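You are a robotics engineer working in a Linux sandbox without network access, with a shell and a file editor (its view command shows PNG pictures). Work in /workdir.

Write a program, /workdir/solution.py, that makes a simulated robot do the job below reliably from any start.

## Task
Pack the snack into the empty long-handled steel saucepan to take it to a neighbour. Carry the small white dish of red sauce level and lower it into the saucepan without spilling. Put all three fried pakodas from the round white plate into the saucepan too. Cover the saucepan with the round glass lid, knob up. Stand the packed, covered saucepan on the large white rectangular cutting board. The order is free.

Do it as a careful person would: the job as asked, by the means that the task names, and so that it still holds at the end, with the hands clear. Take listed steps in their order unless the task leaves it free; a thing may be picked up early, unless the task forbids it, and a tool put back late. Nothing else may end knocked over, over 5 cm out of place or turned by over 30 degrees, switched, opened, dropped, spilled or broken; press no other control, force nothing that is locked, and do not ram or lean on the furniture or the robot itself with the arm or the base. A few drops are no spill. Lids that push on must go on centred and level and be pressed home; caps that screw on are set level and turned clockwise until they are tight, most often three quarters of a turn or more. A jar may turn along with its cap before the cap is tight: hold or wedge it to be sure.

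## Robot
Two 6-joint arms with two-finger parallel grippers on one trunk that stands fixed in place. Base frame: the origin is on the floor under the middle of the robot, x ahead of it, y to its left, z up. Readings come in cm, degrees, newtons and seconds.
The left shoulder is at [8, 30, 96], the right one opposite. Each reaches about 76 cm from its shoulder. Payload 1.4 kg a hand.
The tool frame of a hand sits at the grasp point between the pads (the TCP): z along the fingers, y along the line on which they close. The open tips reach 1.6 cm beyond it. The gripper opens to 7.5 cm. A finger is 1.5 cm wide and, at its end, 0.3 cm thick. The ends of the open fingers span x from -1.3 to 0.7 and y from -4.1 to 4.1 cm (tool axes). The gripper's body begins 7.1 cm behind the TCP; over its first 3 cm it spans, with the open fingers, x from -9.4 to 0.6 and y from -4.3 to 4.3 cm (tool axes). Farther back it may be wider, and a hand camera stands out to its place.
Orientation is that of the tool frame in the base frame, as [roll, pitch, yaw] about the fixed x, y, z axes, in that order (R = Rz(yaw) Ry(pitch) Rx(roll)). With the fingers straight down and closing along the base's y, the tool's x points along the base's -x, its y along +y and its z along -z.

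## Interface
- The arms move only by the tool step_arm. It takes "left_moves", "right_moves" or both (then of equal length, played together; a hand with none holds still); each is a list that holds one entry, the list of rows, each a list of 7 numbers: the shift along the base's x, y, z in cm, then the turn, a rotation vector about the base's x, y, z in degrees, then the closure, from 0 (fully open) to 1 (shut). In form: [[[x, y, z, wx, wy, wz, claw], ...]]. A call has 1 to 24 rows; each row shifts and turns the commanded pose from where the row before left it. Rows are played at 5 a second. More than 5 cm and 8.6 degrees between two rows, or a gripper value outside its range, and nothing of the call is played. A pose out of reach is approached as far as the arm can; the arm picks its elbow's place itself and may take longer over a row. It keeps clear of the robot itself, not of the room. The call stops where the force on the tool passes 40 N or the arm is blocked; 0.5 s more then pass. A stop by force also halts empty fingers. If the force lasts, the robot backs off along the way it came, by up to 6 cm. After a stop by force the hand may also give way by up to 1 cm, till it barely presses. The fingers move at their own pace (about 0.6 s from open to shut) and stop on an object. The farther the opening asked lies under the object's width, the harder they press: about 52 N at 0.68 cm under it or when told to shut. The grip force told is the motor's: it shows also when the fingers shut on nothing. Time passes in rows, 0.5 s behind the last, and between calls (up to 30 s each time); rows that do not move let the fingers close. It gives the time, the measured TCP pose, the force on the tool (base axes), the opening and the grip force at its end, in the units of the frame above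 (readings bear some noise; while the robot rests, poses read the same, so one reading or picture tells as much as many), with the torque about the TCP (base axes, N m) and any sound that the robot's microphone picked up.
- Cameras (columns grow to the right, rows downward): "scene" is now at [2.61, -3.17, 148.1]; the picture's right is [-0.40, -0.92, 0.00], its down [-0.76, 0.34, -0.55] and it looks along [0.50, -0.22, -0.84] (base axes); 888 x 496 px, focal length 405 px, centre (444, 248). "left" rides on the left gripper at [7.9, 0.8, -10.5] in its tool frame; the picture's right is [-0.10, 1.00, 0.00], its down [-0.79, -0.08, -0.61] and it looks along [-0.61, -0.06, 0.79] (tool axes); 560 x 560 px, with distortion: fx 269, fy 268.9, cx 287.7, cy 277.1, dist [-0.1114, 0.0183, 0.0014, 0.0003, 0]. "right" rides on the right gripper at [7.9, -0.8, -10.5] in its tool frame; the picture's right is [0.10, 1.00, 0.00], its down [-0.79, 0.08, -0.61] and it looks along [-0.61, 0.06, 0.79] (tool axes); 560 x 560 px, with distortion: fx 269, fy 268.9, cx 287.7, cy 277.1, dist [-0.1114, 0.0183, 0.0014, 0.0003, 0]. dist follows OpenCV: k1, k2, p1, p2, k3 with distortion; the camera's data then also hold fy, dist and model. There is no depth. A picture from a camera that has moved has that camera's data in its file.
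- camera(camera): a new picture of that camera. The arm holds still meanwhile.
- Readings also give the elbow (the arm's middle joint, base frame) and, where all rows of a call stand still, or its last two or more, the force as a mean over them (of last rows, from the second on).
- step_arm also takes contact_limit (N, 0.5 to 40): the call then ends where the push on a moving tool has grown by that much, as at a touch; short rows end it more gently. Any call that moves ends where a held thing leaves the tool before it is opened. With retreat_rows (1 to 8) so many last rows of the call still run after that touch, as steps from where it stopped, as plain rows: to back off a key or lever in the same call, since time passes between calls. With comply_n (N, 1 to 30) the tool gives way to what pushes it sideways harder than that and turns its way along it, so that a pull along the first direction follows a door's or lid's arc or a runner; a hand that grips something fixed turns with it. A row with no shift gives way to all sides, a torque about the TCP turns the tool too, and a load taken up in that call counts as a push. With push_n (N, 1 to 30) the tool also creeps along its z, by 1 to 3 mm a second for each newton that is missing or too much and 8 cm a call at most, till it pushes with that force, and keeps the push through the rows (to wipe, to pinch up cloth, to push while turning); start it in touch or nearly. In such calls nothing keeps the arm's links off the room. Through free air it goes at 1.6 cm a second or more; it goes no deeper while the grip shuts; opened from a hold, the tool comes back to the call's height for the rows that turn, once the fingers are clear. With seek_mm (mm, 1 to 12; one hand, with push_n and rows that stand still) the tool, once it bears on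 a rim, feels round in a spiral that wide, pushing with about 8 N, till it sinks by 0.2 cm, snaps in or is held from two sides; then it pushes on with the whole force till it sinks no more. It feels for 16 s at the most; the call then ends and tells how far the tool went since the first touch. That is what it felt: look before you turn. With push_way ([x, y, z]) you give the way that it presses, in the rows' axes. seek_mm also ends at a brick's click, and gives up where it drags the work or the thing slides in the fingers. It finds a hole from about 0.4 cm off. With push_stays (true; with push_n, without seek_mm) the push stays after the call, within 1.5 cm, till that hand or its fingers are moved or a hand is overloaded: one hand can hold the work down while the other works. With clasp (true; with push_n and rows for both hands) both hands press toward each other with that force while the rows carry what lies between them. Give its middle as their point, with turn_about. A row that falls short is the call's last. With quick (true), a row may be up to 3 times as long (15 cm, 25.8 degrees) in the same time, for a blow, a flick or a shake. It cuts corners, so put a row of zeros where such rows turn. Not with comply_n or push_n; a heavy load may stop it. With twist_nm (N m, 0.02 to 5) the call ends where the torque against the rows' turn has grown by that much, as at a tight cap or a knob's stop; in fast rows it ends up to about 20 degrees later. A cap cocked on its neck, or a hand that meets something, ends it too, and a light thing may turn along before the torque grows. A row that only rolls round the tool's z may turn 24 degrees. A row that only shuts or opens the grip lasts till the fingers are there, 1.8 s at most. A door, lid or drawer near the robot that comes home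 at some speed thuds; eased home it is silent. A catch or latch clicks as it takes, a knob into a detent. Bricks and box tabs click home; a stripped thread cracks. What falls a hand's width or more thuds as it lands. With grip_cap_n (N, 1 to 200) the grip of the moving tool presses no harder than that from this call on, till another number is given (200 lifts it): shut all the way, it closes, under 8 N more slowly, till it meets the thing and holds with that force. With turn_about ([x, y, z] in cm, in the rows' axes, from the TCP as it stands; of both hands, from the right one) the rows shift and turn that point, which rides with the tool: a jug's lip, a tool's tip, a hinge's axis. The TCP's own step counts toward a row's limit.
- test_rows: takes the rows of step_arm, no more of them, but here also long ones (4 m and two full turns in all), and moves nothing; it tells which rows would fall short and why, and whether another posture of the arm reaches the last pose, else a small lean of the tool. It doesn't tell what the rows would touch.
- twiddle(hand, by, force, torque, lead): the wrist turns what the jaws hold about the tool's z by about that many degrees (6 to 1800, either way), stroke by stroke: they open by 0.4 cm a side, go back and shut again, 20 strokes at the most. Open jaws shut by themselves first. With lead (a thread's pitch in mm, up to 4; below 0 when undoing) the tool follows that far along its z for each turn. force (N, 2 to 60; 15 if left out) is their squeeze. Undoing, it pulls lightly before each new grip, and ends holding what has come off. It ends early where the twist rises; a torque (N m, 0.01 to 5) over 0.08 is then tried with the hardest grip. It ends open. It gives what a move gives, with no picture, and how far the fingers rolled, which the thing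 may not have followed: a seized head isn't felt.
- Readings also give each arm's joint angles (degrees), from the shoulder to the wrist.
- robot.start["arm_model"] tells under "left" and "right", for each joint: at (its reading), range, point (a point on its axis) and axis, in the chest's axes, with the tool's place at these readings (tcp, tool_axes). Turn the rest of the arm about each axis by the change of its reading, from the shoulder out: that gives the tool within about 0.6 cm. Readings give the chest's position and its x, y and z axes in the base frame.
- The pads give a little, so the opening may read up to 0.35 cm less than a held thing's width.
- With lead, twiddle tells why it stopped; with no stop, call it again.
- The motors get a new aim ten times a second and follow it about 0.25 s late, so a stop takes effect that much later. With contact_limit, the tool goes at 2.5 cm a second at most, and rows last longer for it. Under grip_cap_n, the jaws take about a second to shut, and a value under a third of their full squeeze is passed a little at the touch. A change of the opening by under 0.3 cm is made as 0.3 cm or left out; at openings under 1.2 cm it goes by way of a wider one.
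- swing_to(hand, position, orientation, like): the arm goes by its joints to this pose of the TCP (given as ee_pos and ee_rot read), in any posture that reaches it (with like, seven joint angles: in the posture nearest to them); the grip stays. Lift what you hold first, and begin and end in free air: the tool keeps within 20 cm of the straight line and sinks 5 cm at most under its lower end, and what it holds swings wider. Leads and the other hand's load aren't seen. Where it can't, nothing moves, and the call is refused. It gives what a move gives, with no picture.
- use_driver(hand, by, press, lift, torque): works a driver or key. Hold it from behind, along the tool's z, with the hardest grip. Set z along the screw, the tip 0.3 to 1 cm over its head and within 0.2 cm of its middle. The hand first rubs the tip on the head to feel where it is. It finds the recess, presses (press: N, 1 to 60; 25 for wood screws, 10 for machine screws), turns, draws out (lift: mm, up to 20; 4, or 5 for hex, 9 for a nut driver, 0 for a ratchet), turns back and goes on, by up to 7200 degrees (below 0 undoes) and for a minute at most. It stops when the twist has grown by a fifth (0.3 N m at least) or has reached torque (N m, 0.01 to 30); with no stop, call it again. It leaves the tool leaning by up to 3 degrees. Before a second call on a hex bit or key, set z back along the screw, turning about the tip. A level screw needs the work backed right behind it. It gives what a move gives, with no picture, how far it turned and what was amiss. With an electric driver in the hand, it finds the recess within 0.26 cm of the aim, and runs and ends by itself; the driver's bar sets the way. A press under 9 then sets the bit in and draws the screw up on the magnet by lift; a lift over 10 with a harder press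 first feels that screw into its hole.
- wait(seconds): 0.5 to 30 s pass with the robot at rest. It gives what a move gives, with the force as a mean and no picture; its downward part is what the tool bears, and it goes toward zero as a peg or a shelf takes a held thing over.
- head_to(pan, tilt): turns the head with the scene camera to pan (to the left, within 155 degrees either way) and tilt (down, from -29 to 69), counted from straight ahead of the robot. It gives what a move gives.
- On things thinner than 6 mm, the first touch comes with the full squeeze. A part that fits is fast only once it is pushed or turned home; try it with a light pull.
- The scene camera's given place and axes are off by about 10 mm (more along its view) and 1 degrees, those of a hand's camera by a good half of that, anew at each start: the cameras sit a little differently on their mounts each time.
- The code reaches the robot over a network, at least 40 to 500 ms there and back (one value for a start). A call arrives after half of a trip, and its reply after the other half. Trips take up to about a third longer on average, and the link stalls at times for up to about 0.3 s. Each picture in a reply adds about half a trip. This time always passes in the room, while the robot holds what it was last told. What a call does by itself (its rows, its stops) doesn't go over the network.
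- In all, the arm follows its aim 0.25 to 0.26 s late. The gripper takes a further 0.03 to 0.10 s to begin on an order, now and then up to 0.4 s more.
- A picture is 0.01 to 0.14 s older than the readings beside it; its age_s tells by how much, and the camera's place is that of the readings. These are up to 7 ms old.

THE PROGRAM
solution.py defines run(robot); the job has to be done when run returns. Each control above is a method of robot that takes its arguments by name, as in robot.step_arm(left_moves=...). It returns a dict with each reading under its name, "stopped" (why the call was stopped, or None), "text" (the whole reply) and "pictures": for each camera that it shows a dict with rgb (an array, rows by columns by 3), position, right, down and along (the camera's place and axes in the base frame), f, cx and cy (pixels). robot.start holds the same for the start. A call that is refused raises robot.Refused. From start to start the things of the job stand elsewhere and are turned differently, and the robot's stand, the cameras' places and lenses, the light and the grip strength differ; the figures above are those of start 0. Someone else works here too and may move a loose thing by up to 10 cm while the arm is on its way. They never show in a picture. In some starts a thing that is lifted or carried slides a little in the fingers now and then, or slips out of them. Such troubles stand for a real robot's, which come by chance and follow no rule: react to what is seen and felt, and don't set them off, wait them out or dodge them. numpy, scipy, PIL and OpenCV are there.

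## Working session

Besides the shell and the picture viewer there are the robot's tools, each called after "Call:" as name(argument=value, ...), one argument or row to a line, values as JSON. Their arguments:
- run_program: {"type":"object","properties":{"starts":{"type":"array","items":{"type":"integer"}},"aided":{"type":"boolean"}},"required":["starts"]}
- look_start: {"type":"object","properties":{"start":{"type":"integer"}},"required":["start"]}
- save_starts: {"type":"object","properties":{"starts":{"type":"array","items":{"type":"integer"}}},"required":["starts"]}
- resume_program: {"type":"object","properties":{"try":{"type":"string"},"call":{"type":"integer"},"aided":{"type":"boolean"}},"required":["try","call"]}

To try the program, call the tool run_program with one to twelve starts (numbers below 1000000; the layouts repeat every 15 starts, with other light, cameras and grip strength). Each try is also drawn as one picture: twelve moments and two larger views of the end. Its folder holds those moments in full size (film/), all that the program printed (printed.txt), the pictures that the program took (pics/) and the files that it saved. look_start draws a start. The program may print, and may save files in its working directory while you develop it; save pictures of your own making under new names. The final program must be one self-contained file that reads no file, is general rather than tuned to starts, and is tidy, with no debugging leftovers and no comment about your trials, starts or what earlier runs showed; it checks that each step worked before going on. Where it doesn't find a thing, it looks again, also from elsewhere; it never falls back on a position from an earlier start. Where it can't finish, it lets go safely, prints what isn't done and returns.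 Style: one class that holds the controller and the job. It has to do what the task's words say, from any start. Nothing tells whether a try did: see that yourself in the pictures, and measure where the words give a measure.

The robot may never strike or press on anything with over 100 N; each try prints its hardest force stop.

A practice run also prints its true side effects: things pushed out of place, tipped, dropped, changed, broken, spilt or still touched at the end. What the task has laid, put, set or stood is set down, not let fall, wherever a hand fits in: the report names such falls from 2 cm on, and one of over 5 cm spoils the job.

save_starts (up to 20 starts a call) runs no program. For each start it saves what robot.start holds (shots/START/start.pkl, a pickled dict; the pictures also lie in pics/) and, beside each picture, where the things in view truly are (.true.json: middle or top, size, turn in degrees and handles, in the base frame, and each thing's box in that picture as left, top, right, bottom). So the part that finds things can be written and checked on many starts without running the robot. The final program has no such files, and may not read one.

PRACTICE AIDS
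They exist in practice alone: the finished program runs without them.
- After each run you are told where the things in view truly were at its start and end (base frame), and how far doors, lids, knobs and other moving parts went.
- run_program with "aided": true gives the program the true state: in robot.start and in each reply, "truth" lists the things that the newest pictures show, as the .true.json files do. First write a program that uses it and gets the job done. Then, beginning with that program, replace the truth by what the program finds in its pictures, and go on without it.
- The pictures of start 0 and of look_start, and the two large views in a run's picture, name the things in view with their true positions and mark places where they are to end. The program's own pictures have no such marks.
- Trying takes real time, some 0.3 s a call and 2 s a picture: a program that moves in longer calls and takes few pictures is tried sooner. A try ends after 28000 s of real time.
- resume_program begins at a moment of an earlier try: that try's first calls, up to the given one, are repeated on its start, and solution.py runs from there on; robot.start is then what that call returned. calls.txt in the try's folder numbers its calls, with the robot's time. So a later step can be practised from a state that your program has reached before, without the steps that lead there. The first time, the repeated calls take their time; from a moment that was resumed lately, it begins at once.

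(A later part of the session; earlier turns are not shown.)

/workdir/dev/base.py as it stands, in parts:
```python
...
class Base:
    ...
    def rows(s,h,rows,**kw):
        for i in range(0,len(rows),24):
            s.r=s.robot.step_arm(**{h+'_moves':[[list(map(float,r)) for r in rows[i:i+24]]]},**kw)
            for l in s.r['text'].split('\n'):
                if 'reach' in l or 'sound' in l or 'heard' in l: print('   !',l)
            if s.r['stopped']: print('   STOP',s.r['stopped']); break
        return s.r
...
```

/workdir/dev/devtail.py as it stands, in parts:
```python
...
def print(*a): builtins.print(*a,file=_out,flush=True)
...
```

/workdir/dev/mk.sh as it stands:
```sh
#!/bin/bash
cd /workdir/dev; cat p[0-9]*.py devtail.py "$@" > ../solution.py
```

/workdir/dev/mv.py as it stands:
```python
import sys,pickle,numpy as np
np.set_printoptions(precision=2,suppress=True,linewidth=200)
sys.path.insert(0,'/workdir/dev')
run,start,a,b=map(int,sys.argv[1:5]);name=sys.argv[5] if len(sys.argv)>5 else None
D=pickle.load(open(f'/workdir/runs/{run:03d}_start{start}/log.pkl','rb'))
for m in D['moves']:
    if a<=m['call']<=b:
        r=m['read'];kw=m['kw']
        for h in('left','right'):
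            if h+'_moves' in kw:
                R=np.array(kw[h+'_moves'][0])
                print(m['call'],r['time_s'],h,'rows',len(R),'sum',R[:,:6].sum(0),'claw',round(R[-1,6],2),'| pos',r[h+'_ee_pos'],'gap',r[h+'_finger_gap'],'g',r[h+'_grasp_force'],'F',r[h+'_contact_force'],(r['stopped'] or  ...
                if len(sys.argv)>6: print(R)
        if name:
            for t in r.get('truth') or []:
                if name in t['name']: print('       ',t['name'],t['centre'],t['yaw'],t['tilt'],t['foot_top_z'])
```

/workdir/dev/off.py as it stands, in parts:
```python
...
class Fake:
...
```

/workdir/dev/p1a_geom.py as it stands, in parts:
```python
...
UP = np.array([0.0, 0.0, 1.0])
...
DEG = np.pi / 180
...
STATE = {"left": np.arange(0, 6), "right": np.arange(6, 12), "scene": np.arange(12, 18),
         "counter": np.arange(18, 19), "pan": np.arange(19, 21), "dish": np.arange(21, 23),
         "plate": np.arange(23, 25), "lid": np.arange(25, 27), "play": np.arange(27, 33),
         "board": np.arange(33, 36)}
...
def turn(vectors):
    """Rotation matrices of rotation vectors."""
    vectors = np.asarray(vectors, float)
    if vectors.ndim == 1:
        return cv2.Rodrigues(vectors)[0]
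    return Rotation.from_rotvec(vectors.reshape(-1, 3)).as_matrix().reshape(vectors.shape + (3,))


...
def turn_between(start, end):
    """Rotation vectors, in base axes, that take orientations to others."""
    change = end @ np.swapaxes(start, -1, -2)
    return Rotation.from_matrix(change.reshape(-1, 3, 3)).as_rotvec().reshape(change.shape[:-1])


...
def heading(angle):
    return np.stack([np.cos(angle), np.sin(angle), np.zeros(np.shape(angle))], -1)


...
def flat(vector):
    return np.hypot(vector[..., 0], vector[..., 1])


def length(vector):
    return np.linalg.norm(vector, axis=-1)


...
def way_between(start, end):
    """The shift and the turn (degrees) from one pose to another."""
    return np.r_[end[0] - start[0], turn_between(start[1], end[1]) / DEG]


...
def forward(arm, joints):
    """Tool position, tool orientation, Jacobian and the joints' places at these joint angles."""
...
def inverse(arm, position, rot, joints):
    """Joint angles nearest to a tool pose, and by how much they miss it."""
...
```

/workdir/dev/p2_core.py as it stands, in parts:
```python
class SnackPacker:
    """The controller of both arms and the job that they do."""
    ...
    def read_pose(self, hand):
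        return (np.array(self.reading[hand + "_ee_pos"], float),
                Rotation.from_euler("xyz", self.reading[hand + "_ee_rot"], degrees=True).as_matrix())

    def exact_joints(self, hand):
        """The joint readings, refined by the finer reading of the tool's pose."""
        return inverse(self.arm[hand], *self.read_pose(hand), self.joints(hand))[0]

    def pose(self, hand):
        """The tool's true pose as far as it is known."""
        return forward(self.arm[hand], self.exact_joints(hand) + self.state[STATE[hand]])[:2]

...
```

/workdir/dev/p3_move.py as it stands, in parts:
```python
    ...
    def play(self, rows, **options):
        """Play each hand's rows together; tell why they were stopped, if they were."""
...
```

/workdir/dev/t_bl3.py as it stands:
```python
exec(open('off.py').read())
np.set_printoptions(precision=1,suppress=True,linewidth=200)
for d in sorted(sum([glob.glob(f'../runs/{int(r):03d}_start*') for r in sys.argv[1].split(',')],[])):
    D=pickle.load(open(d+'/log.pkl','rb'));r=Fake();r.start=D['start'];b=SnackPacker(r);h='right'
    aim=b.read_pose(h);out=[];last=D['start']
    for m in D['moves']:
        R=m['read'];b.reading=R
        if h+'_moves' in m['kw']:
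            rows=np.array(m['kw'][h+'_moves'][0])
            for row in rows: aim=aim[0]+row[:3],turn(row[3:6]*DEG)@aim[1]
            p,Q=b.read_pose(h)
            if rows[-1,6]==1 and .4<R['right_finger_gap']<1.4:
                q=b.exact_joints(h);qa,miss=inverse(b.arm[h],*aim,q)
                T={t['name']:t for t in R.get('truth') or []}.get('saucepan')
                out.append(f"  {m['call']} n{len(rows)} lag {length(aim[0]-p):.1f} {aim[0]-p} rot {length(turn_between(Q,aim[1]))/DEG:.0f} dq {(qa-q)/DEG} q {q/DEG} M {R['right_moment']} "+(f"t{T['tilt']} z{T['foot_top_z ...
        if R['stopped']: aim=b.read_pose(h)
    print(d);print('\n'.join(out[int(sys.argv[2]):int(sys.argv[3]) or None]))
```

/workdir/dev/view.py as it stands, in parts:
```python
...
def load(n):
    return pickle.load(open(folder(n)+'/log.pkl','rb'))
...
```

```bash
cd /workdir/dev; cat ../runs/024*/out.txt | cut -c1-220; python t_bl3.py 23 0 0 | cut -c1-200 | awk '/start(41)$/{p=1;print;next} /start/{p=0} p' | head -24; python mv.py 25 41 225 228 saucepan v | grep -v lid | cut -c1-200
```

```text
up0 351.2 pos [-0.13 -0.04 -0.01] rot [-0.1   0.49  0.07] lag [0.13 0.04 1.01] 1.0 0.5 F [-1.3, -2.2, -2.2] gap 0.6 ([52.3, -1.4, 91.9], 0) 
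up1 352.5 pos [-0.3  -0.19  0.11] rot [-0.81  1.3   0.14] lag [0.43 0.23 1.89] 2.0 2.0 F [-0.2, -2.5, -4.6] gap 0.6 ([52.1, -1.5, 92.0], 1) 
up2 353.7 pos [-0.29 -0.2   0.19] rot [-0.93  1.29  0.06] lag [0.72 0.43 2.81] 2.9 3.6 F [-0.1, -1.9, -6.1] gap 0.6 ([52.1, -1.5, 92.0], 1) 
up3 354.9 pos [-0.29 -0.27  0.27] rot [-1.19  1.43  0.16] lag [1.01 0.7  3.73] 3.9 5.5 F [-0.2, -0.6, -7.3] gap 0.6 ([52.0, -1.6, 92.0], 1) 
up4 356.1 pos [-0.4  -0.29  0.34] rot [-1.69  1.54  0.09] lag [1.41 0.99 4.66] 5.0 7.7 F [-1.0, -3.1, -7.6] gap 0.6 ([51.9, -1.6, 92.1], 2) 
up5 357.3 pos [-0.34 -0.29  0.41] rot [-1.63  1.45  0.01] lag [1.75 1.28 5.59] 6.0 9.7 F [0.2, -0.6, -6.9] gap 0.6 ([51.9, -1.6, 92.1], 2) 
up6 358.5 pos [-0.37 -0.24  0.46] rot [-1.57  1.35  0.13] lag [2.12 1.52 6.54] 7.0 11.6 F [-0.1, -0.9, -8.4] gap 0.6 ([51.8, -1.5, 92.1], 2) 
up7 360.2 pos [-0.69 -0.12  0.17] rot [-1.06  2.56  0.51] lag [2.81 1.64 7.83] 8.5 14.3 F [-0.8, -1.2, -2.1] gap 0.57 ([51.8, -1.2, 91.9], 1) stopped in row 2 (right hand): the arm was blocked
    wait [-0.68 -0.12  0.16] [-1.09  2.51  0.43]
    wait [-0.68 -0.12  0.16] [-1.09  2.51  0.43]
up8 365.0 pos [-0.6  -0.17  0.22] rot [-1.14  2.41  0.27] lag [0.32 0.17 0.94] 1.0 1.8 F [0.1, -0.6, -2.4] gap 0.57 ([51.8, -1.2, 91.9], 1) 
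up9 366.2 pos [-0.48 -0.23  0.29] rot [-1.08  2.31  0.19] lag [0.6  0.4  1.87] 2.0 3.6 F [0.3, 2.1, -3.6] gap 0.57 ([51.8, -1.2, 91.9], 1) 
up10 367.4 pos [-0.54 -0.16  0.36] rot [-1.02  2.21  0.11] lag [1.06 0.56 2.8 ] 3.0 5.3 F [1.0, 1.1, -4.9] gap 0.57 ([51.8, -1.2, 91.9], 1) 
up11 368.6 pos [-0.35 -0.32  0.42] rot [-1.04  2.16 -0.07] lag [1.27 0.88 3.74] 4.0 7.1 F [0.2, 2.8, -7.3] gap 0.57 ([51.8, -1.2, 91.9], 1) 
up12 369.9 pos [-0.33 -0.29  0.43] rot [-1.01  2.01 -0.03] lag [1.6  1.17 4.73] 5.1 8.8 F [-2.9, -3.5, -8.4] gap 0.57 ([51.8, -1.3, 91.9], 1) 
up13 371.1 pos [-0.35 -0.2   0.63] rot [-0.99  2.06  0.15] lag [1.95 1.37 5.53] 6.0 10.6 F [-2.7, -1.8, -8.4] gap 0.57 ([51.7, -1.1, 92.0], 1) 
up14 372.8 pos [-0.78 -0.16  0.23] rot [-1.07  3.39  0.48] lag [2.73 1.53 6.93] 7.6 13.6 F [-1.8, -0.1, -1.8] gap 0.57 ([51.6, -1.1, 91.9], 1) stopped in row 2 (right hand): the arm was blocked
    wait [-0.78 -0.17  0.23] [-1.19  3.39  0.49]
    wait [-0.78 -0.17  0.22] [-1.22  3.33  0.51]
up15 377.6 pos [-0.71 -0.18  0.31] rot [-1.16  3.23  0.44] lag [0.33 0.18 0.91] 1.0 1.9 F [0.4, 1.9, -1.7] gap 0.57 ([51.6, -1.1, 91.9], 1) 
still 379.2 pos [-0.71 -0.18  0.31] rot [-1.16  3.23  0.44] lag [0.33 0.18 0.91] 1.0 1.9 F [0.3, 1.6, -1.8] gap 0.57 ([51.6, -1.1, 91.9], 1) 
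still 380.8 pos [-0.71 -0.18  0.31] rot [-1.16  3.23  0.44] lag [0.33 0.18 0.91] 1.0 1.9 F [0.9, 0.9, -2.3] gap 0.57 ([51.6, -1.1, 91.9], 1) 
still 382.4 pos [-0.71 -0.18  0.31] rot [-1.16  3.23  0.44] lag [0.33 0.18 0.91] 1.0 1.9 F [0.3, 1.0, -2.3] gap 0.57 ([51.6, -1.1, 91.9], 1) 
side 384.6 pos [ 2.   -2.64  0.34] rot [-0.71  2.83  1.18] lag [ 0.62 -0.36  0.88] 1.1 1.7 F [-2.4, 0.6, -2.9] gap 0.57 ([54.3, -3.1, 91.9], 2) 
up5 386.6 pos [ 0.78 -4.05  1.74] rot [-4.76  9.64 -0.04] lag [1.84 1.05 4.48] 5.0 9.2 F [-2.4, -3.1, -9.8] gap 0.57 ([52.2, -5.1, 92.5], 9) 
up6fast 388.1 pos [ 1.15 -3.7   8.25] rot [-3.92  9.1   0.01] lag [1.47 0.7  3.97] 4.3 8.3 F [-7.3, -6.0, -10.7] gap 0.57 ([52.7, -4.7, 99.0], 8) 
../runs/023_start41
  41 n3 lag 0.4 [-0.2 -0.2  0.2] rot 1 dq [-0.2 -0.7  0.7 -0.1  0.1  0.7] q [27.7 28.7 88.9  8.8 72.7 -0.7] M [-0.23, -0.09, -0.05] t2 z86.4
  43 n8 lag 3.8 [0.6 0.9 3.6] rot 6 dq [-0.  -2.3 -1.1 -2.3 -1.3  1.7] q [27.8 28.5 84.2 19.2 74.5 -0.9] M [-0.1, -0.35, 0.05] t6 z84.9
  44 n7 lag 5.9 [0.8 1.5 5.7] rot 9 dq [ 0.  -3.1 -1.9 -4.3 -2.8  2.2] q [27.9 28.3 82.7 18.7 74.6 -0.4] M [-0.3, -0.35, -0.03] t4 z86.9
  45 n5 lag 6.5 [0.5 1.5 6.3] rot 10 dq [ 0.  -3.8 -1.4 -5.1 -3.1  2.3] q [27.9 28.2 81.4 17.5 73.4  0.1] M [-0.35, -0.31, -0.08] t3 z88.9
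  48 n11 lag 5.8 [1.  1.  5.6] rot 11 dq [ 0.  -3.9 -0.9 -5.4  0.3  2.4] q [ 40.9  15.2  96.8  16.6 115.3  27.4] M [-0.26, -0.07, 0.0] t5 z89.3
  49 n5 lag 6.0 [1.4 1.1 5.7] rot 12 dq [-0.3 -3.5 -1.2 -6.  -0.4  2.4] q [ 39.2  14.7  98.7  16.3 113.5  34.4] M [-0.4, 0.01, -0.02] t1 z90.0
  50 n8 lag 6.2 [2.3 1.8 5.5] rot 14 dq [-0.3 -2.5 -0.7 -9.  -0.5  2.8] q [ 38.3  15.5 105.4   9.6 111.2  33.6] M [-0.1, -0.14, 0.01] t1 z86.5 BLOCK
  51 n4 lag 0.8 [ 0.6  0.5 -0.2] rot 1 dq [ 0.   1.1 -0.3 -2.1 -0.1  0.4] q [ 38.3  15.9 105.5   8.5 111.4  33.2] M [-0.35, 0.17, 0.02] t1 z86.6
  251 n3 lag 0.6 [-0.   0.1 -0.5] rot 1 dq [ 0.4  0.7 -0.1 -0.1  0.4 -1.2] q [ 51.   19.  103.2   2.2  85.6  -8.1] M [0.16, 0.45, 0.09] t1 z86.9
  253 n8 lag 3.0 [1.  0.8 2.7] rot 6 dq [ 0.4 -1.1 -1.6 -2.   1.6 -2.5] q [51.  18.8 98.3 12.5 84.6 -8.3] M [0.71, 0.23, -0.01] t5 z86.8
  254 n7 lag 6.3 [2.2 1.5 5.6] rot 12 dq [ 0.2 -2.4 -2.4 -5.9  2.5 -3.5] q [51.2 18.8 97.2 14.2 84.8 -8.9] M [0.6, 0.5, -0.01] t6 z86.9
  255 n7 lag 10.0 [3.9 2.  9. ] rot 19 dq [  0.   -3.6  -3.4 -10.2   4.8  -5.9] q [51.2 19.3 97.2 14.4 83.4 -7.5] M [0.32, 0.16, -0.01] t3 z86.5 BLOCK
  256 n17 lag 13.6 [ 3.8  1.6 13. ] rot 24 dq [ -0.2  -6.5  -3.7 -12.1   4.6  -5.8] q [ 50.9  21.4  95.8  11.5  84.7 -10.9] M [0.69, 0.45, -0.01] t2 z87.1 BLOCK
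  257 n20 lag 12.1 [ 0.5 -0.6 12.1] rot 19 dq [  0.5 -10.1   0.9  -8.9   3.5  -3.6] q [ 50.5  22.7  89.9   7.5  87.4 -12.3] M [0.7, 0.44, 0.02] t9 z90.3 BLOCK
  260 n24 lag 2.8 [-0.9 -1.5  2.1] rot 2 dq [-0.8 -4.5  2.8 -0.4 -0.3 -0.3] q [ 35.8  17.7  85.4   2.5  87.5 -15.2] M [0.63, 0.35, 0.16] t23 z98.4
  261 n19 lag 9.9 [ 0.8 -2.2  9.6] rot 16 dq [-1.6 -8.1  3.  -9.7  0.9 -4.7] q [ 15.4  40.1  55.4  25.6  84.  -10.3] M [0.8, 0.04, 0.02] t7 z92.5 BLOCK
  262 n15 lag 10.7 [ 1.1 -0.6 10.6] rot 18 dq [  0.5  -8.4   2.1 -10.    3.3  -5.3] q [ 11.1  41.4  57.9  26.8  78.3 -12.1] M [0.79, 0.02, -0.02] t4 z88.3 BLOCK
  263 n15 lag 9.1 [ 0.8 -0.5  9.1] rot 17 dq [  1.   -8.3   5.  -11.8   5.   -4.2] q [ 12.8  42.7  51.8  29.   79.2 -15.4] M [0.77, 0.08, 0.01] t5 z92.2 BLOCK
  264 n24 lag 9.2 [1.4 0.4 9.1] rot 17 dq [  1.2  -6.5   0.4 -10.    4.3  -2.9] q [ 28.9  20.3  88.4  16.5  81.7 -15.7] M [0.74, 0.27, -0.02] t3 z91.1 BLOCK
  265 n24 lag 9.4 [1.1 0.9 9.3] rot 16 dq [ 1.2 -6.7 -0.6 -8.7  4.1 -1.8] q [ 49.2  16.5  97.5  10.7  87.1 -12.5] M [0.64, 0.51, 0.0] t5 z87.9 BLOCK
  266 n14 lag 9.3 [1.4 0.4 9.2] rot 16 dq [ 0.1 -6.7 -0.8 -7.6  2.4 -2.9] q [52.5 17.1 96.8  9.7 88.6 -8.2] M [0.62, 0.49, 0.0] t6 z86.7 BLOCK
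  267 n11 lag 9.7 [1.6 0.2 9.6] rot 16 dq [ 0.1 -7.2 -1.  -7.2  2.8 -4.2] q [50.9 17.3 97.  10.2 85.  -7.7] M [0.19, 0.57, -0.02] t6 z85.2 BLOCK
  268 n12 lag 10.6 [ 1.9  0.5 10.4] rot 18 dq [ 0.3 -7.3 -1.5 -8.2  4.  -4.2] q [50.6 17.2 97.3 11.4 83.9 -9.9] M [0.35, 0.3, 0.02] t5 z85.7 BLOCK
225 384.4 right rows 8 sum [ 0.19 -0.1   3.99 -0.93 -1.3   0.47] claw 1.0 | pos [38.82, 11.43, 96.51] gap 0.77 g 51.0 F [-4.6, -6.0, -8.4] 
[[ 0.01 -0.01  0.28 -0.06 -0.09  0.03  1.  ]
 [ 0.03 -0.02  0.69 -0.16 -0.22  0.08  1.  ]
 [ 0.03 -0.02  0.69 -0.16 -0.22  0.08  1.  ]
 [ 0.03 -0.02  0.69 -0.16 -0.22  0.08  1.  ]
 [ 0.03 -0.02  0.69 -0.16 -0.22  0.08  1.  ]
 [ 0.03 -0.02  0.69 -0.16 -0.22  0.08  1.  ]
 [ 0.01 -0.01  0.28 -0.06 -0.09  0.03  1.  ]
 [ 0.    0.    0.    0.    0.    0.    1.  ]]
        saucepan [52.5, -0.6, 92.7] -38.0 5 [86.8, 98.5]
226 386.9 right rows 10 sum [ 0.67  0.66  2.36  2.56 -3.26 -0.19] claw 1.0 | pos [38.85, 11.8, 97.31] gap 0.77 g 51.0 F [1.4, 0.4, -6.3] 
[[ 0.09  0.07  0.28  0.27 -0.43 -0.01  1.  ]
 [ 0.22  0.18  0.7   0.67 -1.07 -0.03  1.  ]
 [ 0.22  0.18  0.7   0.67 -1.07 -0.03  1.  ]
 [ 0.22  0.18  0.7   0.67 -1.07 -0.03  1.  ]
 [ 0.22  0.18  0.7   0.67 -1.07 -0.03  1.  ]
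 [ 0.09  0.07  0.28  0.27 -0.43 -0.01  1.  ]
 [ 0.    0.    0.    0.    0.    0.    1.  ]
 [ 0.    0.    0.    0.    0.    0.    1.  ]
 [-0.19 -0.1  -0.51 -0.33  0.94 -0.03  1.  ]
 [-0.19 -0.1  -0.51 -0.33  0.94 -0.03  1.  ]]
        saucepan [52.6, -0.1, 93.4] -37.0 5 [87.5, 99.3]
227 389.5 right rows 10 sum [ 0.71  0.33  1.81  2.19 -2.97 -0.56] claw 1.0 | pos [39.66, 12.38, 98.39] gap 0.77 g 51.4 F [2.0, 2.3, -6.8] 
[[ 0.38  0.19  1.02  0.66 -1.89  0.07  1.  ]
 [ 0.11  0.05  0.27  0.33 -0.45 -0.09  1.  ]
 [ 0.27  0.13  0.68  0.82 -1.12 -0.22  1.  ]
 [ 0.27  0.13  0.68  0.82 -1.12 -0.22  1.  ]
 [ 0.27  0.13  0.68  0.82 -1.12 -0.22  1.  ]
 [ 0.11  0.05  0.27  0.33 -0.45 -0.09  1.  ]
 [ 0.    0.    0.    0.    0.    0.    1.  ]
 [ 0.    0.    0.    0.    0.    0.    1.  ]
 [-0.34 -0.17 -0.9  -0.8   1.58  0.1   1.  ]
 [-0.34 -0.17 -0.9  -0.8   1.58  0.1   1.  ]]
        saucepan [53.4, 0.5, 94.6] -38.0 3 [88.8, 100.3]
228 392.8 right rows 11 sum [ 0.14 -0.07  1.05  1.05 -1.32 -0.23] claw 1.0 | pos [38.38, 11.99, 96.5] gap 0.75 g 50.6 F [-0.5, -0.2, -2.7] stopped in row 11 (right hand): the arm was blocked; the com
[[ 0.15  0.07  0.4   0.35 -0.7  -0.05  1.  ]
 [ 0.38  0.19  1.    0.89 -1.76 -0.12  1.  ]
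 [ 0.15  0.07  0.4   0.35 -0.7  -0.05  1.  ]
 [ 0.03 -0.01  0.21  0.21 -0.27 -0.05  1.  ]
 [ 0.07 -0.04  0.54  0.53 -0.68 -0.14  1.  ]
 [ 0.07 -0.04  0.54  0.53 -0.68 -0.14  1.  ]
 [ 0.03 -0.01  0.21  0.21 -0.27 -0.05  1.  ]
 [ 0.    0.    0.    0.    0.    0.    1.  ]
 [ 0.    0.    0.    0.    0.    0.    1.  ]
 [-0.37 -0.15 -1.12 -1.01  1.87  0.18  1.  ]
 [-0.37 -0.15 -1.12 -1.01  1.87  0.18  1.  ]]
        saucepan [52.2, 0.2, 92.3] -37.0 4 [86.6, 98.0]
```

```bash
cd /workdir/dev; cat > t_aim.py <<'E'
exec(open('off.py').read())
run,start,call=map(int,sys.argv[1:4])
D=pickle.load(open(f'../runs/{run:03d}_start{start}/log.pkl','rb'));r=Fake();r.start=D['start'];b=SnackPacker(r);h='right'
aim=b.read_pose(h)
for m in D['moves']:
    if m['call']>call: break
    b.reading=m['read']
    if h+'_moves' in m['kw']:
        for row in np.array(m['kw'][h+'_moves'][0]): aim=aim[0]+row[:3],turn(row[3:6]*DEG)@aim[1]
    if m['read']['stopped'] and h in m['read']['stopped']: print('#stop',m['call'])
print('LEAD=np.array(',np.round(way_between(b.read_pose(h),aim),3).tolist(),')')
print('OFF=np.array(',np.round(D['end']['state'][STATE[h]],4).tolist(),')')
E
python t_aim.py 25 41 227 > lead.txt; cat lead.txt; sed -n 222,230p ../runs/025_start41/calls.txt
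cat > probe_head.txt <<'E'
def run(robot):
    np.set_printoptions(precision=1,suppress=True,linewidth=200)
    b=SnackPacker(robot);h='right';arm=b.arm[h];b.state[STATE[h]]=OFF;b.claw[h]=1.0
    p,R=b.read_pose(h);aim=[p+LEAD[:3],turn(LEAD[3:]*DEG)@R]
    def show(tag):
        q=b.exact_joints(h);qa=inverse(arm,*aim,q)[0];r=b.reading;p,R=b.read_pose(h)
        T={t['name']:t for t in r.get('truth') or []}.get('saucepan')
        print(f'{tag:10s}',r['time_s'],'q',q/DEG,'dq',(qa-q)/DEG,'lag %.1f rot %.1f true %.1f'%(length(aim[0]-p),length(turn_between(R,aim[1]))/DEG,length(turn_between(b.pose(h)[1],aim[1]))/DEG),'z',p[2],T and (T['tilt'],T['foot_top_z'][0]),(r.get('stopped') or '')[:50])
    def step(rows,tag):
        b.play({h:rows})
        for x in rows: aim[0]=aim[0]+x[:3];aim[1]=turn(x[3:6]*DEG)@aim[1]
        show(tag)
        if b.reading['stopped']: raise SystemExit
    def dj(*steps):
        qa=inverse(arm,*aim,b.exact_joints(h))[0];rows=[];cur=tuple(aim)
        for d in steps:
            qa=qa+np.array(d)*DEG;new=forward(arm,qa)[:2];rows.append(way_between(cur,new));cur=new
        return rows
    Z=[0]*6
    def J(k,d): return [d*(i==k) for i in range(6)]
    show('start')
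    try: probe(step,dj,J,Z)
    except SystemExit: pass
E
cat > probe.txt <<'E'
def probe(step,dj,J,Z):
    step(dj(Z,Z,Z),'still')
    step(dj(Z,Z,Z),'still')
    for k in range(5): step(dj(J(3,1)),'wrist+1')
    for k in range(3): step(dj(J(3,-1)),'wrist-1')
    step(dj(J(3,-3),J(3,-3),Z,Z,Z,J(3,3),J(3,3)),'w-6+6')
    step(dj(J(3,-3),J(3,-3),J(3,-2),Z,Z,Z,J(3,3),J(3,3)),'w-8+6')
    for k in range(3): step(dj(J(1,-1)),'shoulder-1')
    for k in range(3): step(dj(J(1,1)),'shoulder+1')
    for k in range(3): step(dj(J(2,-1)),'elbow-1')
    for k in range(3): step(dj(J(2,1)),'elbow+1')
    for k in range(8): step(dj(J(3,-1)),'wrist-1')
E
cat lead.txt probe.txt probe_head.txt > e13.py; ./mk.sh e13.py
```

```text
LEAD=np.array( [1.819, 0.797, 6.143, 5.278, -9.619, -1.058] )
OFF=np.array( [0.0075, 0.0354, -0.0394, 0.0989, 0.0113, -0.066] )
222 380.7 s step_arm
223 382.1 s step_arm
224 382.1 s camera
225 384.4 s step_arm
226 386.9 s step_arm
227 389.5 s step_arm
228 392.8 s step_arm
229 396.4 s step_arm
230 399.9 s step_arm
```

Call:
resume_program(
  try="025_start41",
  call=227,
  aided=true,
)

```text
start 41: the program ran to its end; ended at 403 s after 12 calls; force stops 0; side effects: saucepan is still touched; picture: runs/026_start41/film.png
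truly, at the start (base frame, cm): dip dish middle [62.0, 14.0, 88.5], turned -90.0 degrees; saucepan middle [55.3, 5.0, 91.9], turned 0.0 degrees; pakoda middle [49.0, 35.3, 88.9], turned -90.0 degrees; pakoda middle [49.0, 27.3, 88.8], turned -90.0 degrees; pakoda middle [55.5, 31.3, 88.9], turned -90.0 degrees; saucepan lid middle [48.5, -41.4, 89.9], turned 2.0 degrees; board top [72.0, -15.1, 88.1], turned -90.0 degrees; side plate middle [51.5, 31.3, 88.0], turned -90.0 degrees; top drawer middle [60.2, -7.0, 75.2], slid to 0.0 (shut 0.0, open 47.5); plastic board middle [72.0, -15.1, 87.5], turned -90.0 degrees
truly, at the end (base frame, cm): saucepan middle [52.1, 0.2, 92.2], turned -37.0 degrees; pakoda middle [44.5, 11.2, 89.0], turned 120.0 degrees; saucepan lid middle [48.5, -41.4, 89.9], turned 2.0 degrees; board top [72.0, -15.1, 88.1], turned -90.0 degrees; side plate middle [51.4, 31.2, 88.0], turned -92.0 degrees; top drawer middle [60.2, -7.0, 75.2], slid to 0.0 (shut 0.0, open 47.5); plastic board middle [72.0, -15.1, 87.5], turned -90.0 degrees; second drawer middle [60.2, -7.0, 61.4], slid to 0.0 (shut 0.0, open 47.5); kitchen scale tare button middle [83.4, 5.6, 88.9], slid to -0.0 (shut 0.0, open 0.2)
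truly, parts that move: top drawer slides from 0 (shut) to 475 (open) mm: 0 at the start, 0 to 0 on the way, 0 at the end; kitchen scale tare button slides from 0 (shut) to 2 (open) mm: -0 at the start, -0 to -0 on the way, -0 at the end; second drawer slides from 0 (shut) to 475 (open) mm: 0 at the start, 0 to 0 on the way, 0 at the end
```

```bash
cd /workdir/dev; cat ../runs/026*/out.txt | cut -c1-220
```

```text
start      389.5 q [53.  23.6 89.  14.2 94.4 -1.7] dq [ 0.3 -3.2 -2.  -5.2  3.5 -3.2] lag 6.5 rot 11.0 true 16.1 z 98.41 (3, 88.8) 
still      390.7 q [53.  23.6 89.  14.2 94.4 -1.7] dq [ 0.3 -3.1 -2.  -5.2  3.5 -3.2] lag 6.5 rot 11.0 true 16.1 z 98.41 (3, 88.8) 
still      391.9 q [53.  23.6 89.  14.2 94.4 -1.7] dq [ 0.3 -3.1 -2.  -5.2  3.5 -3.2] lag 6.5 rot 11.0 true 16.1 z 98.4 (3, 88.8) 
wrist+1    392.7 q [53.  23.7 89.  15.3 94.4 -1.7] dq [ 0.3 -3.2 -2.  -5.4  3.5 -3.2] lag 6.5 rot 11.2 true 16.3 z 98.02 (4, 88.4) 
wrist+1    393.4 q [53.1 23.7 89.  15.5 94.4 -1.7] dq [ 0.2 -3.3 -1.9 -4.5  3.5 -3.2] lag 6.2 rot 10.5 true 15.6 z 97.94 (4, 88.3) 
wrist+1    394.2 q [53.2 23.7 89.  16.9 94.4 -1.6] dq [ 0.2 -3.2 -2.  -5.   3.5 -3.3] lag 6.3 rot 10.9 true 16.0 z 97.58 (5, 87.7) 
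wrist+1    395.0 q [53.2 23.7 89.1 17.1 94.3 -1.7] dq [ 0.2 -3.2 -2.  -4.1  3.7 -3.2] lag 6.0 rot 10.2 true 15.2 z 97.5 (5, 87.7) 
wrist+1    395.8 q [53.2 23.7 89.  18.2 94.4 -1.6] dq [ 0.2 -3.2 -1.9 -4.2  3.6 -3.3] lag 6.0 rot 10.2 true 15.2 z 97.26 (6, 87.3) 
wrist-1    396.6 q [53.1 23.7 89.1 17.8 94.3 -1.7] dq [ 0.2 -3.3 -2.  -4.9  3.7 -3.2] lag 6.4 rot 11.0 true 16.0 z 97.23 (6, 87.3) 
wrist-1    397.3 q [53.  23.7 89.2 17.6 94.  -1.7] dq [ 0.3 -3.3 -2.  -5.7  3.9 -3.2] lag 6.7 rot 11.7 true 16.8 z 97.28 (6, 87.4) 
wrist-1    398.2 q [53.1 23.7 89.1 16.8 94.1 -1.7] dq [ 0.2 -3.3 -1.9 -5.9  3.9 -3.2] lag 6.7 rot 11.8 true 16.9 z 97.56 (5, 87.7) 
w-6+6      400.2 q [53.  23.6 89.6 16.2 94.  -1.6] dq [ 0.3 -3.2 -2.4 -5.3  4.  -3.2] lag 6.9 rot 11.8 true 16.8 z 97.39 (5, 87.6) 
w-8+6      402.9 q [53.1 24.2 90.3 16.3 92.3  0.6] dq [ 0.3 -3.8 -3.1 -7.4  5.7 -5.5] lag 8.8 rot 15.8 true 20.3 z 96.41 (4, 86.6) stopped in row 8 (right hand): the arm was blocked
```

```bash
cd /workdir/dev; cat > t_ff.py <<'E'
exec(open('off.py').read())
np.set_printoptions(precision=2,suppress=True,linewidth=200)
rec=[]
for d in sorted(sum([glob.glob(f'../runs/{int(r):03d}_start*') for r in '13,14,21,22,23,25'.split(',')],[])):
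    try: D=pickle.load(open(d+'/log.pkl','rb'));st=D['end']['state']
    except Exception: continue
    r=Fake();r.start=D['start'];b=SnackPacker(r);h='right';b.state[:12]=st[:12]
    aim=b.read_pose(h);qp=b.exact_joints(h);way=np.zeros(6)
    for m in D['moves']:
        R=m['read'];b.reading=R
        if h+'_moves' in m['kw']:
            rows=np.array(m['kw'][h+'_moves'][0])
            for row in rows: aim=aim[0]+row[:3],turn(row[3:6]*DEG)@aim[1]
            if R['stopped'] and h in R['stopped']: break
            q=b.exact_joints(h);way=np.where(np.abs(q-qp)>.4*DEG,np.sign(q-qp),way);qp=q
            T=R.get('truth') or [];P=[t for t in T if t['name']=='saucepan']
            if rows[-1,6]==1 and .4<R['right_finger_gap']<1.4 and P and P[0]['foot_top_z'][0]>88.4:
                P=P[0];c=np.array(P['centre'])-8.3*heading(P['yaw']*DEG)
                dish=[np.array(t['centre']) for t in T if t['name']=='dip dish' and flat(np.array(t['centre'])-c)<6]
                qa=inverse(b.arm[h],*aim,q)[0];tcp,tool,Jm,pts=forward(b.arm[h],q+st[6:12])
                rec.append(dict(run=d[8:],call=m['call'],dq=qa-q,q=q,way=way.copy(),J=Jm,tcp=tcp,tool=tool,c=c,yaw=P['yaw']*DEG,packed=m['call']>120,F=R['right_contact_force'],M=R['right_moment'],tilt=P['tilt']))
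pickle.dump(rec,open('ff.pkl','wb'));print(len(rec))
E
python t_ff.py; cat > t_ff2.py <<'E'
exec(open('off.py').read())
np.set_printoptions(precision=2,suppress=True,linewidth=200)
rec=pickle.load(open('ff.pkl','rb'))
def tau(r,x):
    m=1+x[0]*r['packed'];com=r['c']+x[1]/m*heading(r['yaw']);F=m*UP
    return r['J'].T@np.r_[F,np.cross(com-r['tcp'],F)]
def pred(r,x): return tau(r,x)*x[2:8]+x[8:14]*r['way']
f=least_squares(lambda x:np.concatenate([(pred(r,x)-r['dq']/DEG) for r in rec]),np.r_[.3,2,np.ones(6)*.1,np.ones(6)*.3],loss='soft_l1')
x=f.x;print('extra',x[0],'com',x[1],'compl',x[2:8]*100,'fric',x[8:14]);E=f.fun.reshape(-1,6);print('rms',E.std(0))
for run in sorted({r['run'] for r in rec},key=lambda s:(int(s.split('start')[1])%15,s)):
  for pk in (False,True):
    I=[i for i,r in enumerate(rec) if r['run']==run and r['packed']==pk]
    if not I: continue
    w=np.array([rec[i]['J']@E[i] for i in I]);T=np.array([tau(rec[i],x)*x[2:8] for i in I]);Dq=np.array([rec[i]['dq']/DEG-x[8:14]*rec[i]['way'] for i in I])
    print(run,int(run.split('start')[1])%15,'P' if pk else 'e',len(I),'scale',((T*Dq).sum(0)/((T*T).sum(0)+1e-9))[1:],'dz %.1f..%.1f'%(w[:,2].min()*DEG,w[:,2].max()*DEG),'tilt %.1f'%flat(w[:,3:]).max())
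E
python t_ff2.py
```

```text
307
extra 0.2598254167187883 com 2.5309568498157646 compl [97.98  4.4   4.79 31.94 36.83 34.28] fric [0.11 0.67 0.31 0.32 0.34 0.21]
rms [0.21 0.94 1.31 1.03 0.42 0.42]
013_start0 0 e 15 scale [0.91 1.05 0.87 1.08 1.01] dz -0.1..0.4 tilt 0.8
014_start0 0 e 4 scale [1.44 0.44 0.94 1.06 0.98] dz -0.8..0.2 tilt 0.9
014_start0 0 P 6 scale [1.42 0.16 1.19 1.   0.95] dz -1.1..0.3 tilt 1.4
021_start30 0 e 4 scale [1.04 1.06 0.92 1.02 1.04] dz -0.7..0.2 tilt 0.6
023_start30 0 e 4 scale [1.23 0.92 0.99 0.98 1.21] dz -0.9..0.1 tilt 0.7
023_start30 0 P 5 scale [1.19 0.44 1.08 1.09 0.78] dz -0.5..0.6 tilt 1.4
014_start16 1 e 4 scale [0.99 0.89 1.25 0.86 0.91] dz -0.2..0.2 tilt 1.1
014_start16 1 P 7 scale [1.2  0.79 1.23 1.18 1.18] dz -1.5..0.2 tilt 2.2
021_start31 1 e 3 scale [1.21 0.87 1.12 0.83 0.97] dz -0.4..-0.1 tilt 0.9
021_start31 1 P 7 scale [1.27 0.92 1.13 1.13 1.15] dz -2.0..0.2 tilt 2.9
014_start2 2 P 4 scale [1.15 0.9  1.03 1.18 1.01] dz -1.6..0.3 tilt 2.1
021_start32 2 P 9 scale [1.03 0.81 1.04 0.92 1.01] dz -1.1..1.5 tilt 2.2
023_start17 2 P 4 scale [0.99 0.98 1.1  1.11 1.05] dz -1.6..0.3 tilt 2.4
025_start47 2 P 3 scale [0.88 0.47 1.07 0.88 0.88] dz -0.2..2.5 tilt 2.3
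014_start18 3 e 5 scale [1.33 0.42 1.03 0.96 0.91] dz -0.1..0.3 tilt 1.5
014_start18 3 P 4 scale [0.82 1.18 0.87 0.97 0.93] dz 0.1..0.6 tilt 1.0
021_start18 3 e 3 scale [1.   0.99 0.91 1.11 1.02] dz -0.1..0.2 tilt 0.6
021_start18 3 P 4 scale [0.9  1.15 0.88 0.91 0.97] dz -0.1..0.3 tilt 1.0
023_start33 3 e 3 scale [1.02 0.94 1.06 1.07 1.03] dz -0.3..0.2 tilt 0.7
023_start33 3 P 2 scale [0.83 0.92 1.04 1.02 1.04] dz 0.4..0.6 tilt 0.7
014_start19 4 e 6 scale [0.62 1.2  1.07 1.02 1.17] dz -0.3..0.8 tilt 1.0
014_start19 4 P 7 scale [1.11 0.66 1.17 1.09 0.97] dz -0.6..0.4 tilt 1.9
021_start34 4 e 3 scale [0.95 0.96 1.05 0.95 1.11] dz -0.1..0.2 tilt 1.2
021_start34 4 P 4 scale [1.17 0.59 1.12 1.19 0.96] dz -0.1..0.2 tilt 1.0
021_start35 5 e 3 scale [0.64 1.23 1.08 1.08 0.99] dz -0.2..0.7 tilt 0.3
021_start35 5 P 4 scale [0.65 1.82 0.77 0.88 1.15] dz -0.2..0.1 tilt 0.7
023_start20 5 e 3 scale [0.83 1.38 0.96 1.   1.01] dz -0.3..-0.1 tilt 0.6
023_start20 5 P 4 scale [0.98 1.21 0.99 1.04 1.16] dz -0.6..-0.1 tilt 1.3
014_start21 6 e 5 scale [0.84 0.9  1.14 0.85 0.94] dz -0.2..0.7 tilt 1.0
014_start21 6 P 7 scale [1.47 0.37 1.2  0.96 0.98] dz -1.8..0.2 tilt 2.5
021_start36 6 e 3 scale [0.68 0.58 1.19 1.02 0.99] dz 0.2..0.9 tilt 1.1
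021_start36 6 P 3 scale [0.93 0.96 1.06 0.96 1.03] dz 0.0..0.2 tilt 0.2
014_start22 7 e 4 scale [0.86 1.11 0.96 0.95 1.07] dz -0.2..0.4 tilt 0.9
014_start22 7 P 6 scale [1.2  1.05 0.99 0.99 0.94] dz -2.4..0.2 tilt 2.5
023_start7 7 e 3 scale [0.78 1.16 0.9  0.93 1.12] dz -0.1..0.6 tilt 1.0
023_start7 7 P 4 scale [0.73 1.86 0.73 0.87 1.04] dz -0.4..-0.0 tilt 0.7
021_start38 8 e 3 scale [0.7  1.3  1.02 1.   1.11] dz -0.3..0.4 tilt 0.6
021_start38 8 P 5 scale [0.65 2.06 0.76 1.02 0.99] dz -1.4..0.1 tilt 1.3
023_start23 8 e 3 scale [0.8  1.02 1.03 1.01 1.26] dz -0.1..0.7 tilt 0.7
023_start23 8 P 5 scale [1.01 0.99 1.1  1.   0.9 ] dz -1.5..0.3 tilt 2.3
014_start24 9 e 5 scale [1.07 0.68 1.1  1.03 0.98] dz -0.3..0.7 tilt 1.1
014_start24 9 P 8 scale [0.94 1.5  0.83 0.91 1.2 ] dz -1.5..0.4 tilt 1.7
023_start39 9 e 4 scale [1.19 1.03 0.8  1.07 0.96] dz -0.4..0.1 tilt 0.8
023_start39 9 P 5 scale [0.59 2.49 0.25 0.71 0.36] dz -1.3..0.3 tilt 3.5
025_start54 9 e 4 scale [1.01 0.99 0.93 0.87 1.05] dz -1.2..1.1 tilt 2.0
025_start54 9 P 5 scale [0.82 1.48 0.81 0.95 0.92] dz -1.1..1.7 tilt 2.9
014_start25 10 e 5 scale [0.98 1.05 1.12 0.93 0.9 ] dz -0.6..0.3 tilt 1.2
014_start25 10 P 5 scale [0.65 1.87 0.97 1.09 1.06] dz -0.5..-0.2 tilt 1.3
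014_start26 11 e 4 scale [0.83 1.28 0.79 0.89 1.11] dz -0.2..0.6 tilt 1.5
021_start26 11 e 2 scale [ 1.2   0.84  0.9  -0.13  1.06] dz -0.0..0.1 tilt 0.7
023_start26 11 e 3 scale [1.09 1.   0.93 1.06 1.07] dz -0.8..0.4 tilt 0.9
023_start41 11 e 3 scale [1.52 0.62 0.92 1.04 1.44] dz -1.4..0.1 tilt 1.4
025_start26 11 e 1 scale [0.64 1.15 0.81 0.89 0.74] dz 0.8..0.8 tilt 1.9
025_start41 11 e 1 scale [0.9  1.08 0.76 1.94 0.93] dz 0.4..0.4 tilt 1.6
025_start41 11 P 1 scale [1.35 0.71 0.84 0.75 0.74] dz -0.1..-0.1 tilt 1.6
025_start56 11 e 1 scale [0.92 0.9  0.83 0.67 0.88] dz 0.6..0.6 tilt 1.6
025_start56 11 P 3 scale [0.82 1.02 0.86 0.82 0.89] dz -0.5..1.6 tilt 2.8
021_start42 12 e 4 scale [1.05 0.84 1.04 1.12 0.99] dz -0.3..0.4 tilt 1.0
021_start42 12 P 6 scale [1.5  0.04 1.27 1.12 0.95] dz -1.0..0.4 tilt 1.6
023_start12 12 e 3 scale [1.05 0.88 1.11 1.02 0.93] dz -0.0..0.0 tilt 0.5
023_start12 12 P 4 scale [0.78 1.44 0.86 0.96 0.92] dz -0.3..0.2 tilt 0.9
023_start27 12 e 3 scale [0.99 0.97 1.16 0.98 0.94] dz -0.2..0.1 tilt 0.9
023_start27 12 P 2 scale [0.75 1.49 0.93 1.01 1.25] dz -0.2..0.2 tilt 0.5
025_start57 12 e 3 scale [1.17 0.61 1.2  0.97 0.88] dz -0.2..0.4 tilt 0.8
025_start57 12 P 5 scale [1.22 0.25 1.19 0.93 0.95] dz -0.7..1.6 tilt 1.9
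014_start28 13 e 5 scale [0.86 1.57 1.09 1.02 1.08] dz -1.2..0.1 tilt 1.6
021_start28 13 e 4 scale [1.15 1.02 0.9  1.04 0.97] dz -0.5..0.1 tilt 0.5
021_start28 13 P 4 scale [0.96 0.99 1.   0.99 1.02] dz -0.0..0.3 tilt 0.3
014_start29 14 e 4 scale [1.09 0.91 1.09 1.   1.09] dz -0.5..0.2 tilt 0.3
021_start29 14 e 3 scale [0.83 1.16 1.12 0.97 1.04] dz -0.1..0.2 tilt 0.5
021_start29 14 P 3 scale [0.66 1.87 0.81 0.96 1.09] dz -0.3..-0.3 tilt 0.7
023_start14 14 e 5 scale [0.33 2.58 1.23 1.   1.08] dz -0.4..0.2 tilt 0.7
023_start14 14 P 4 scale [0.68 1.64 0.89 1.06 0.96] dz -0.3..0.1 tilt 0.6
```

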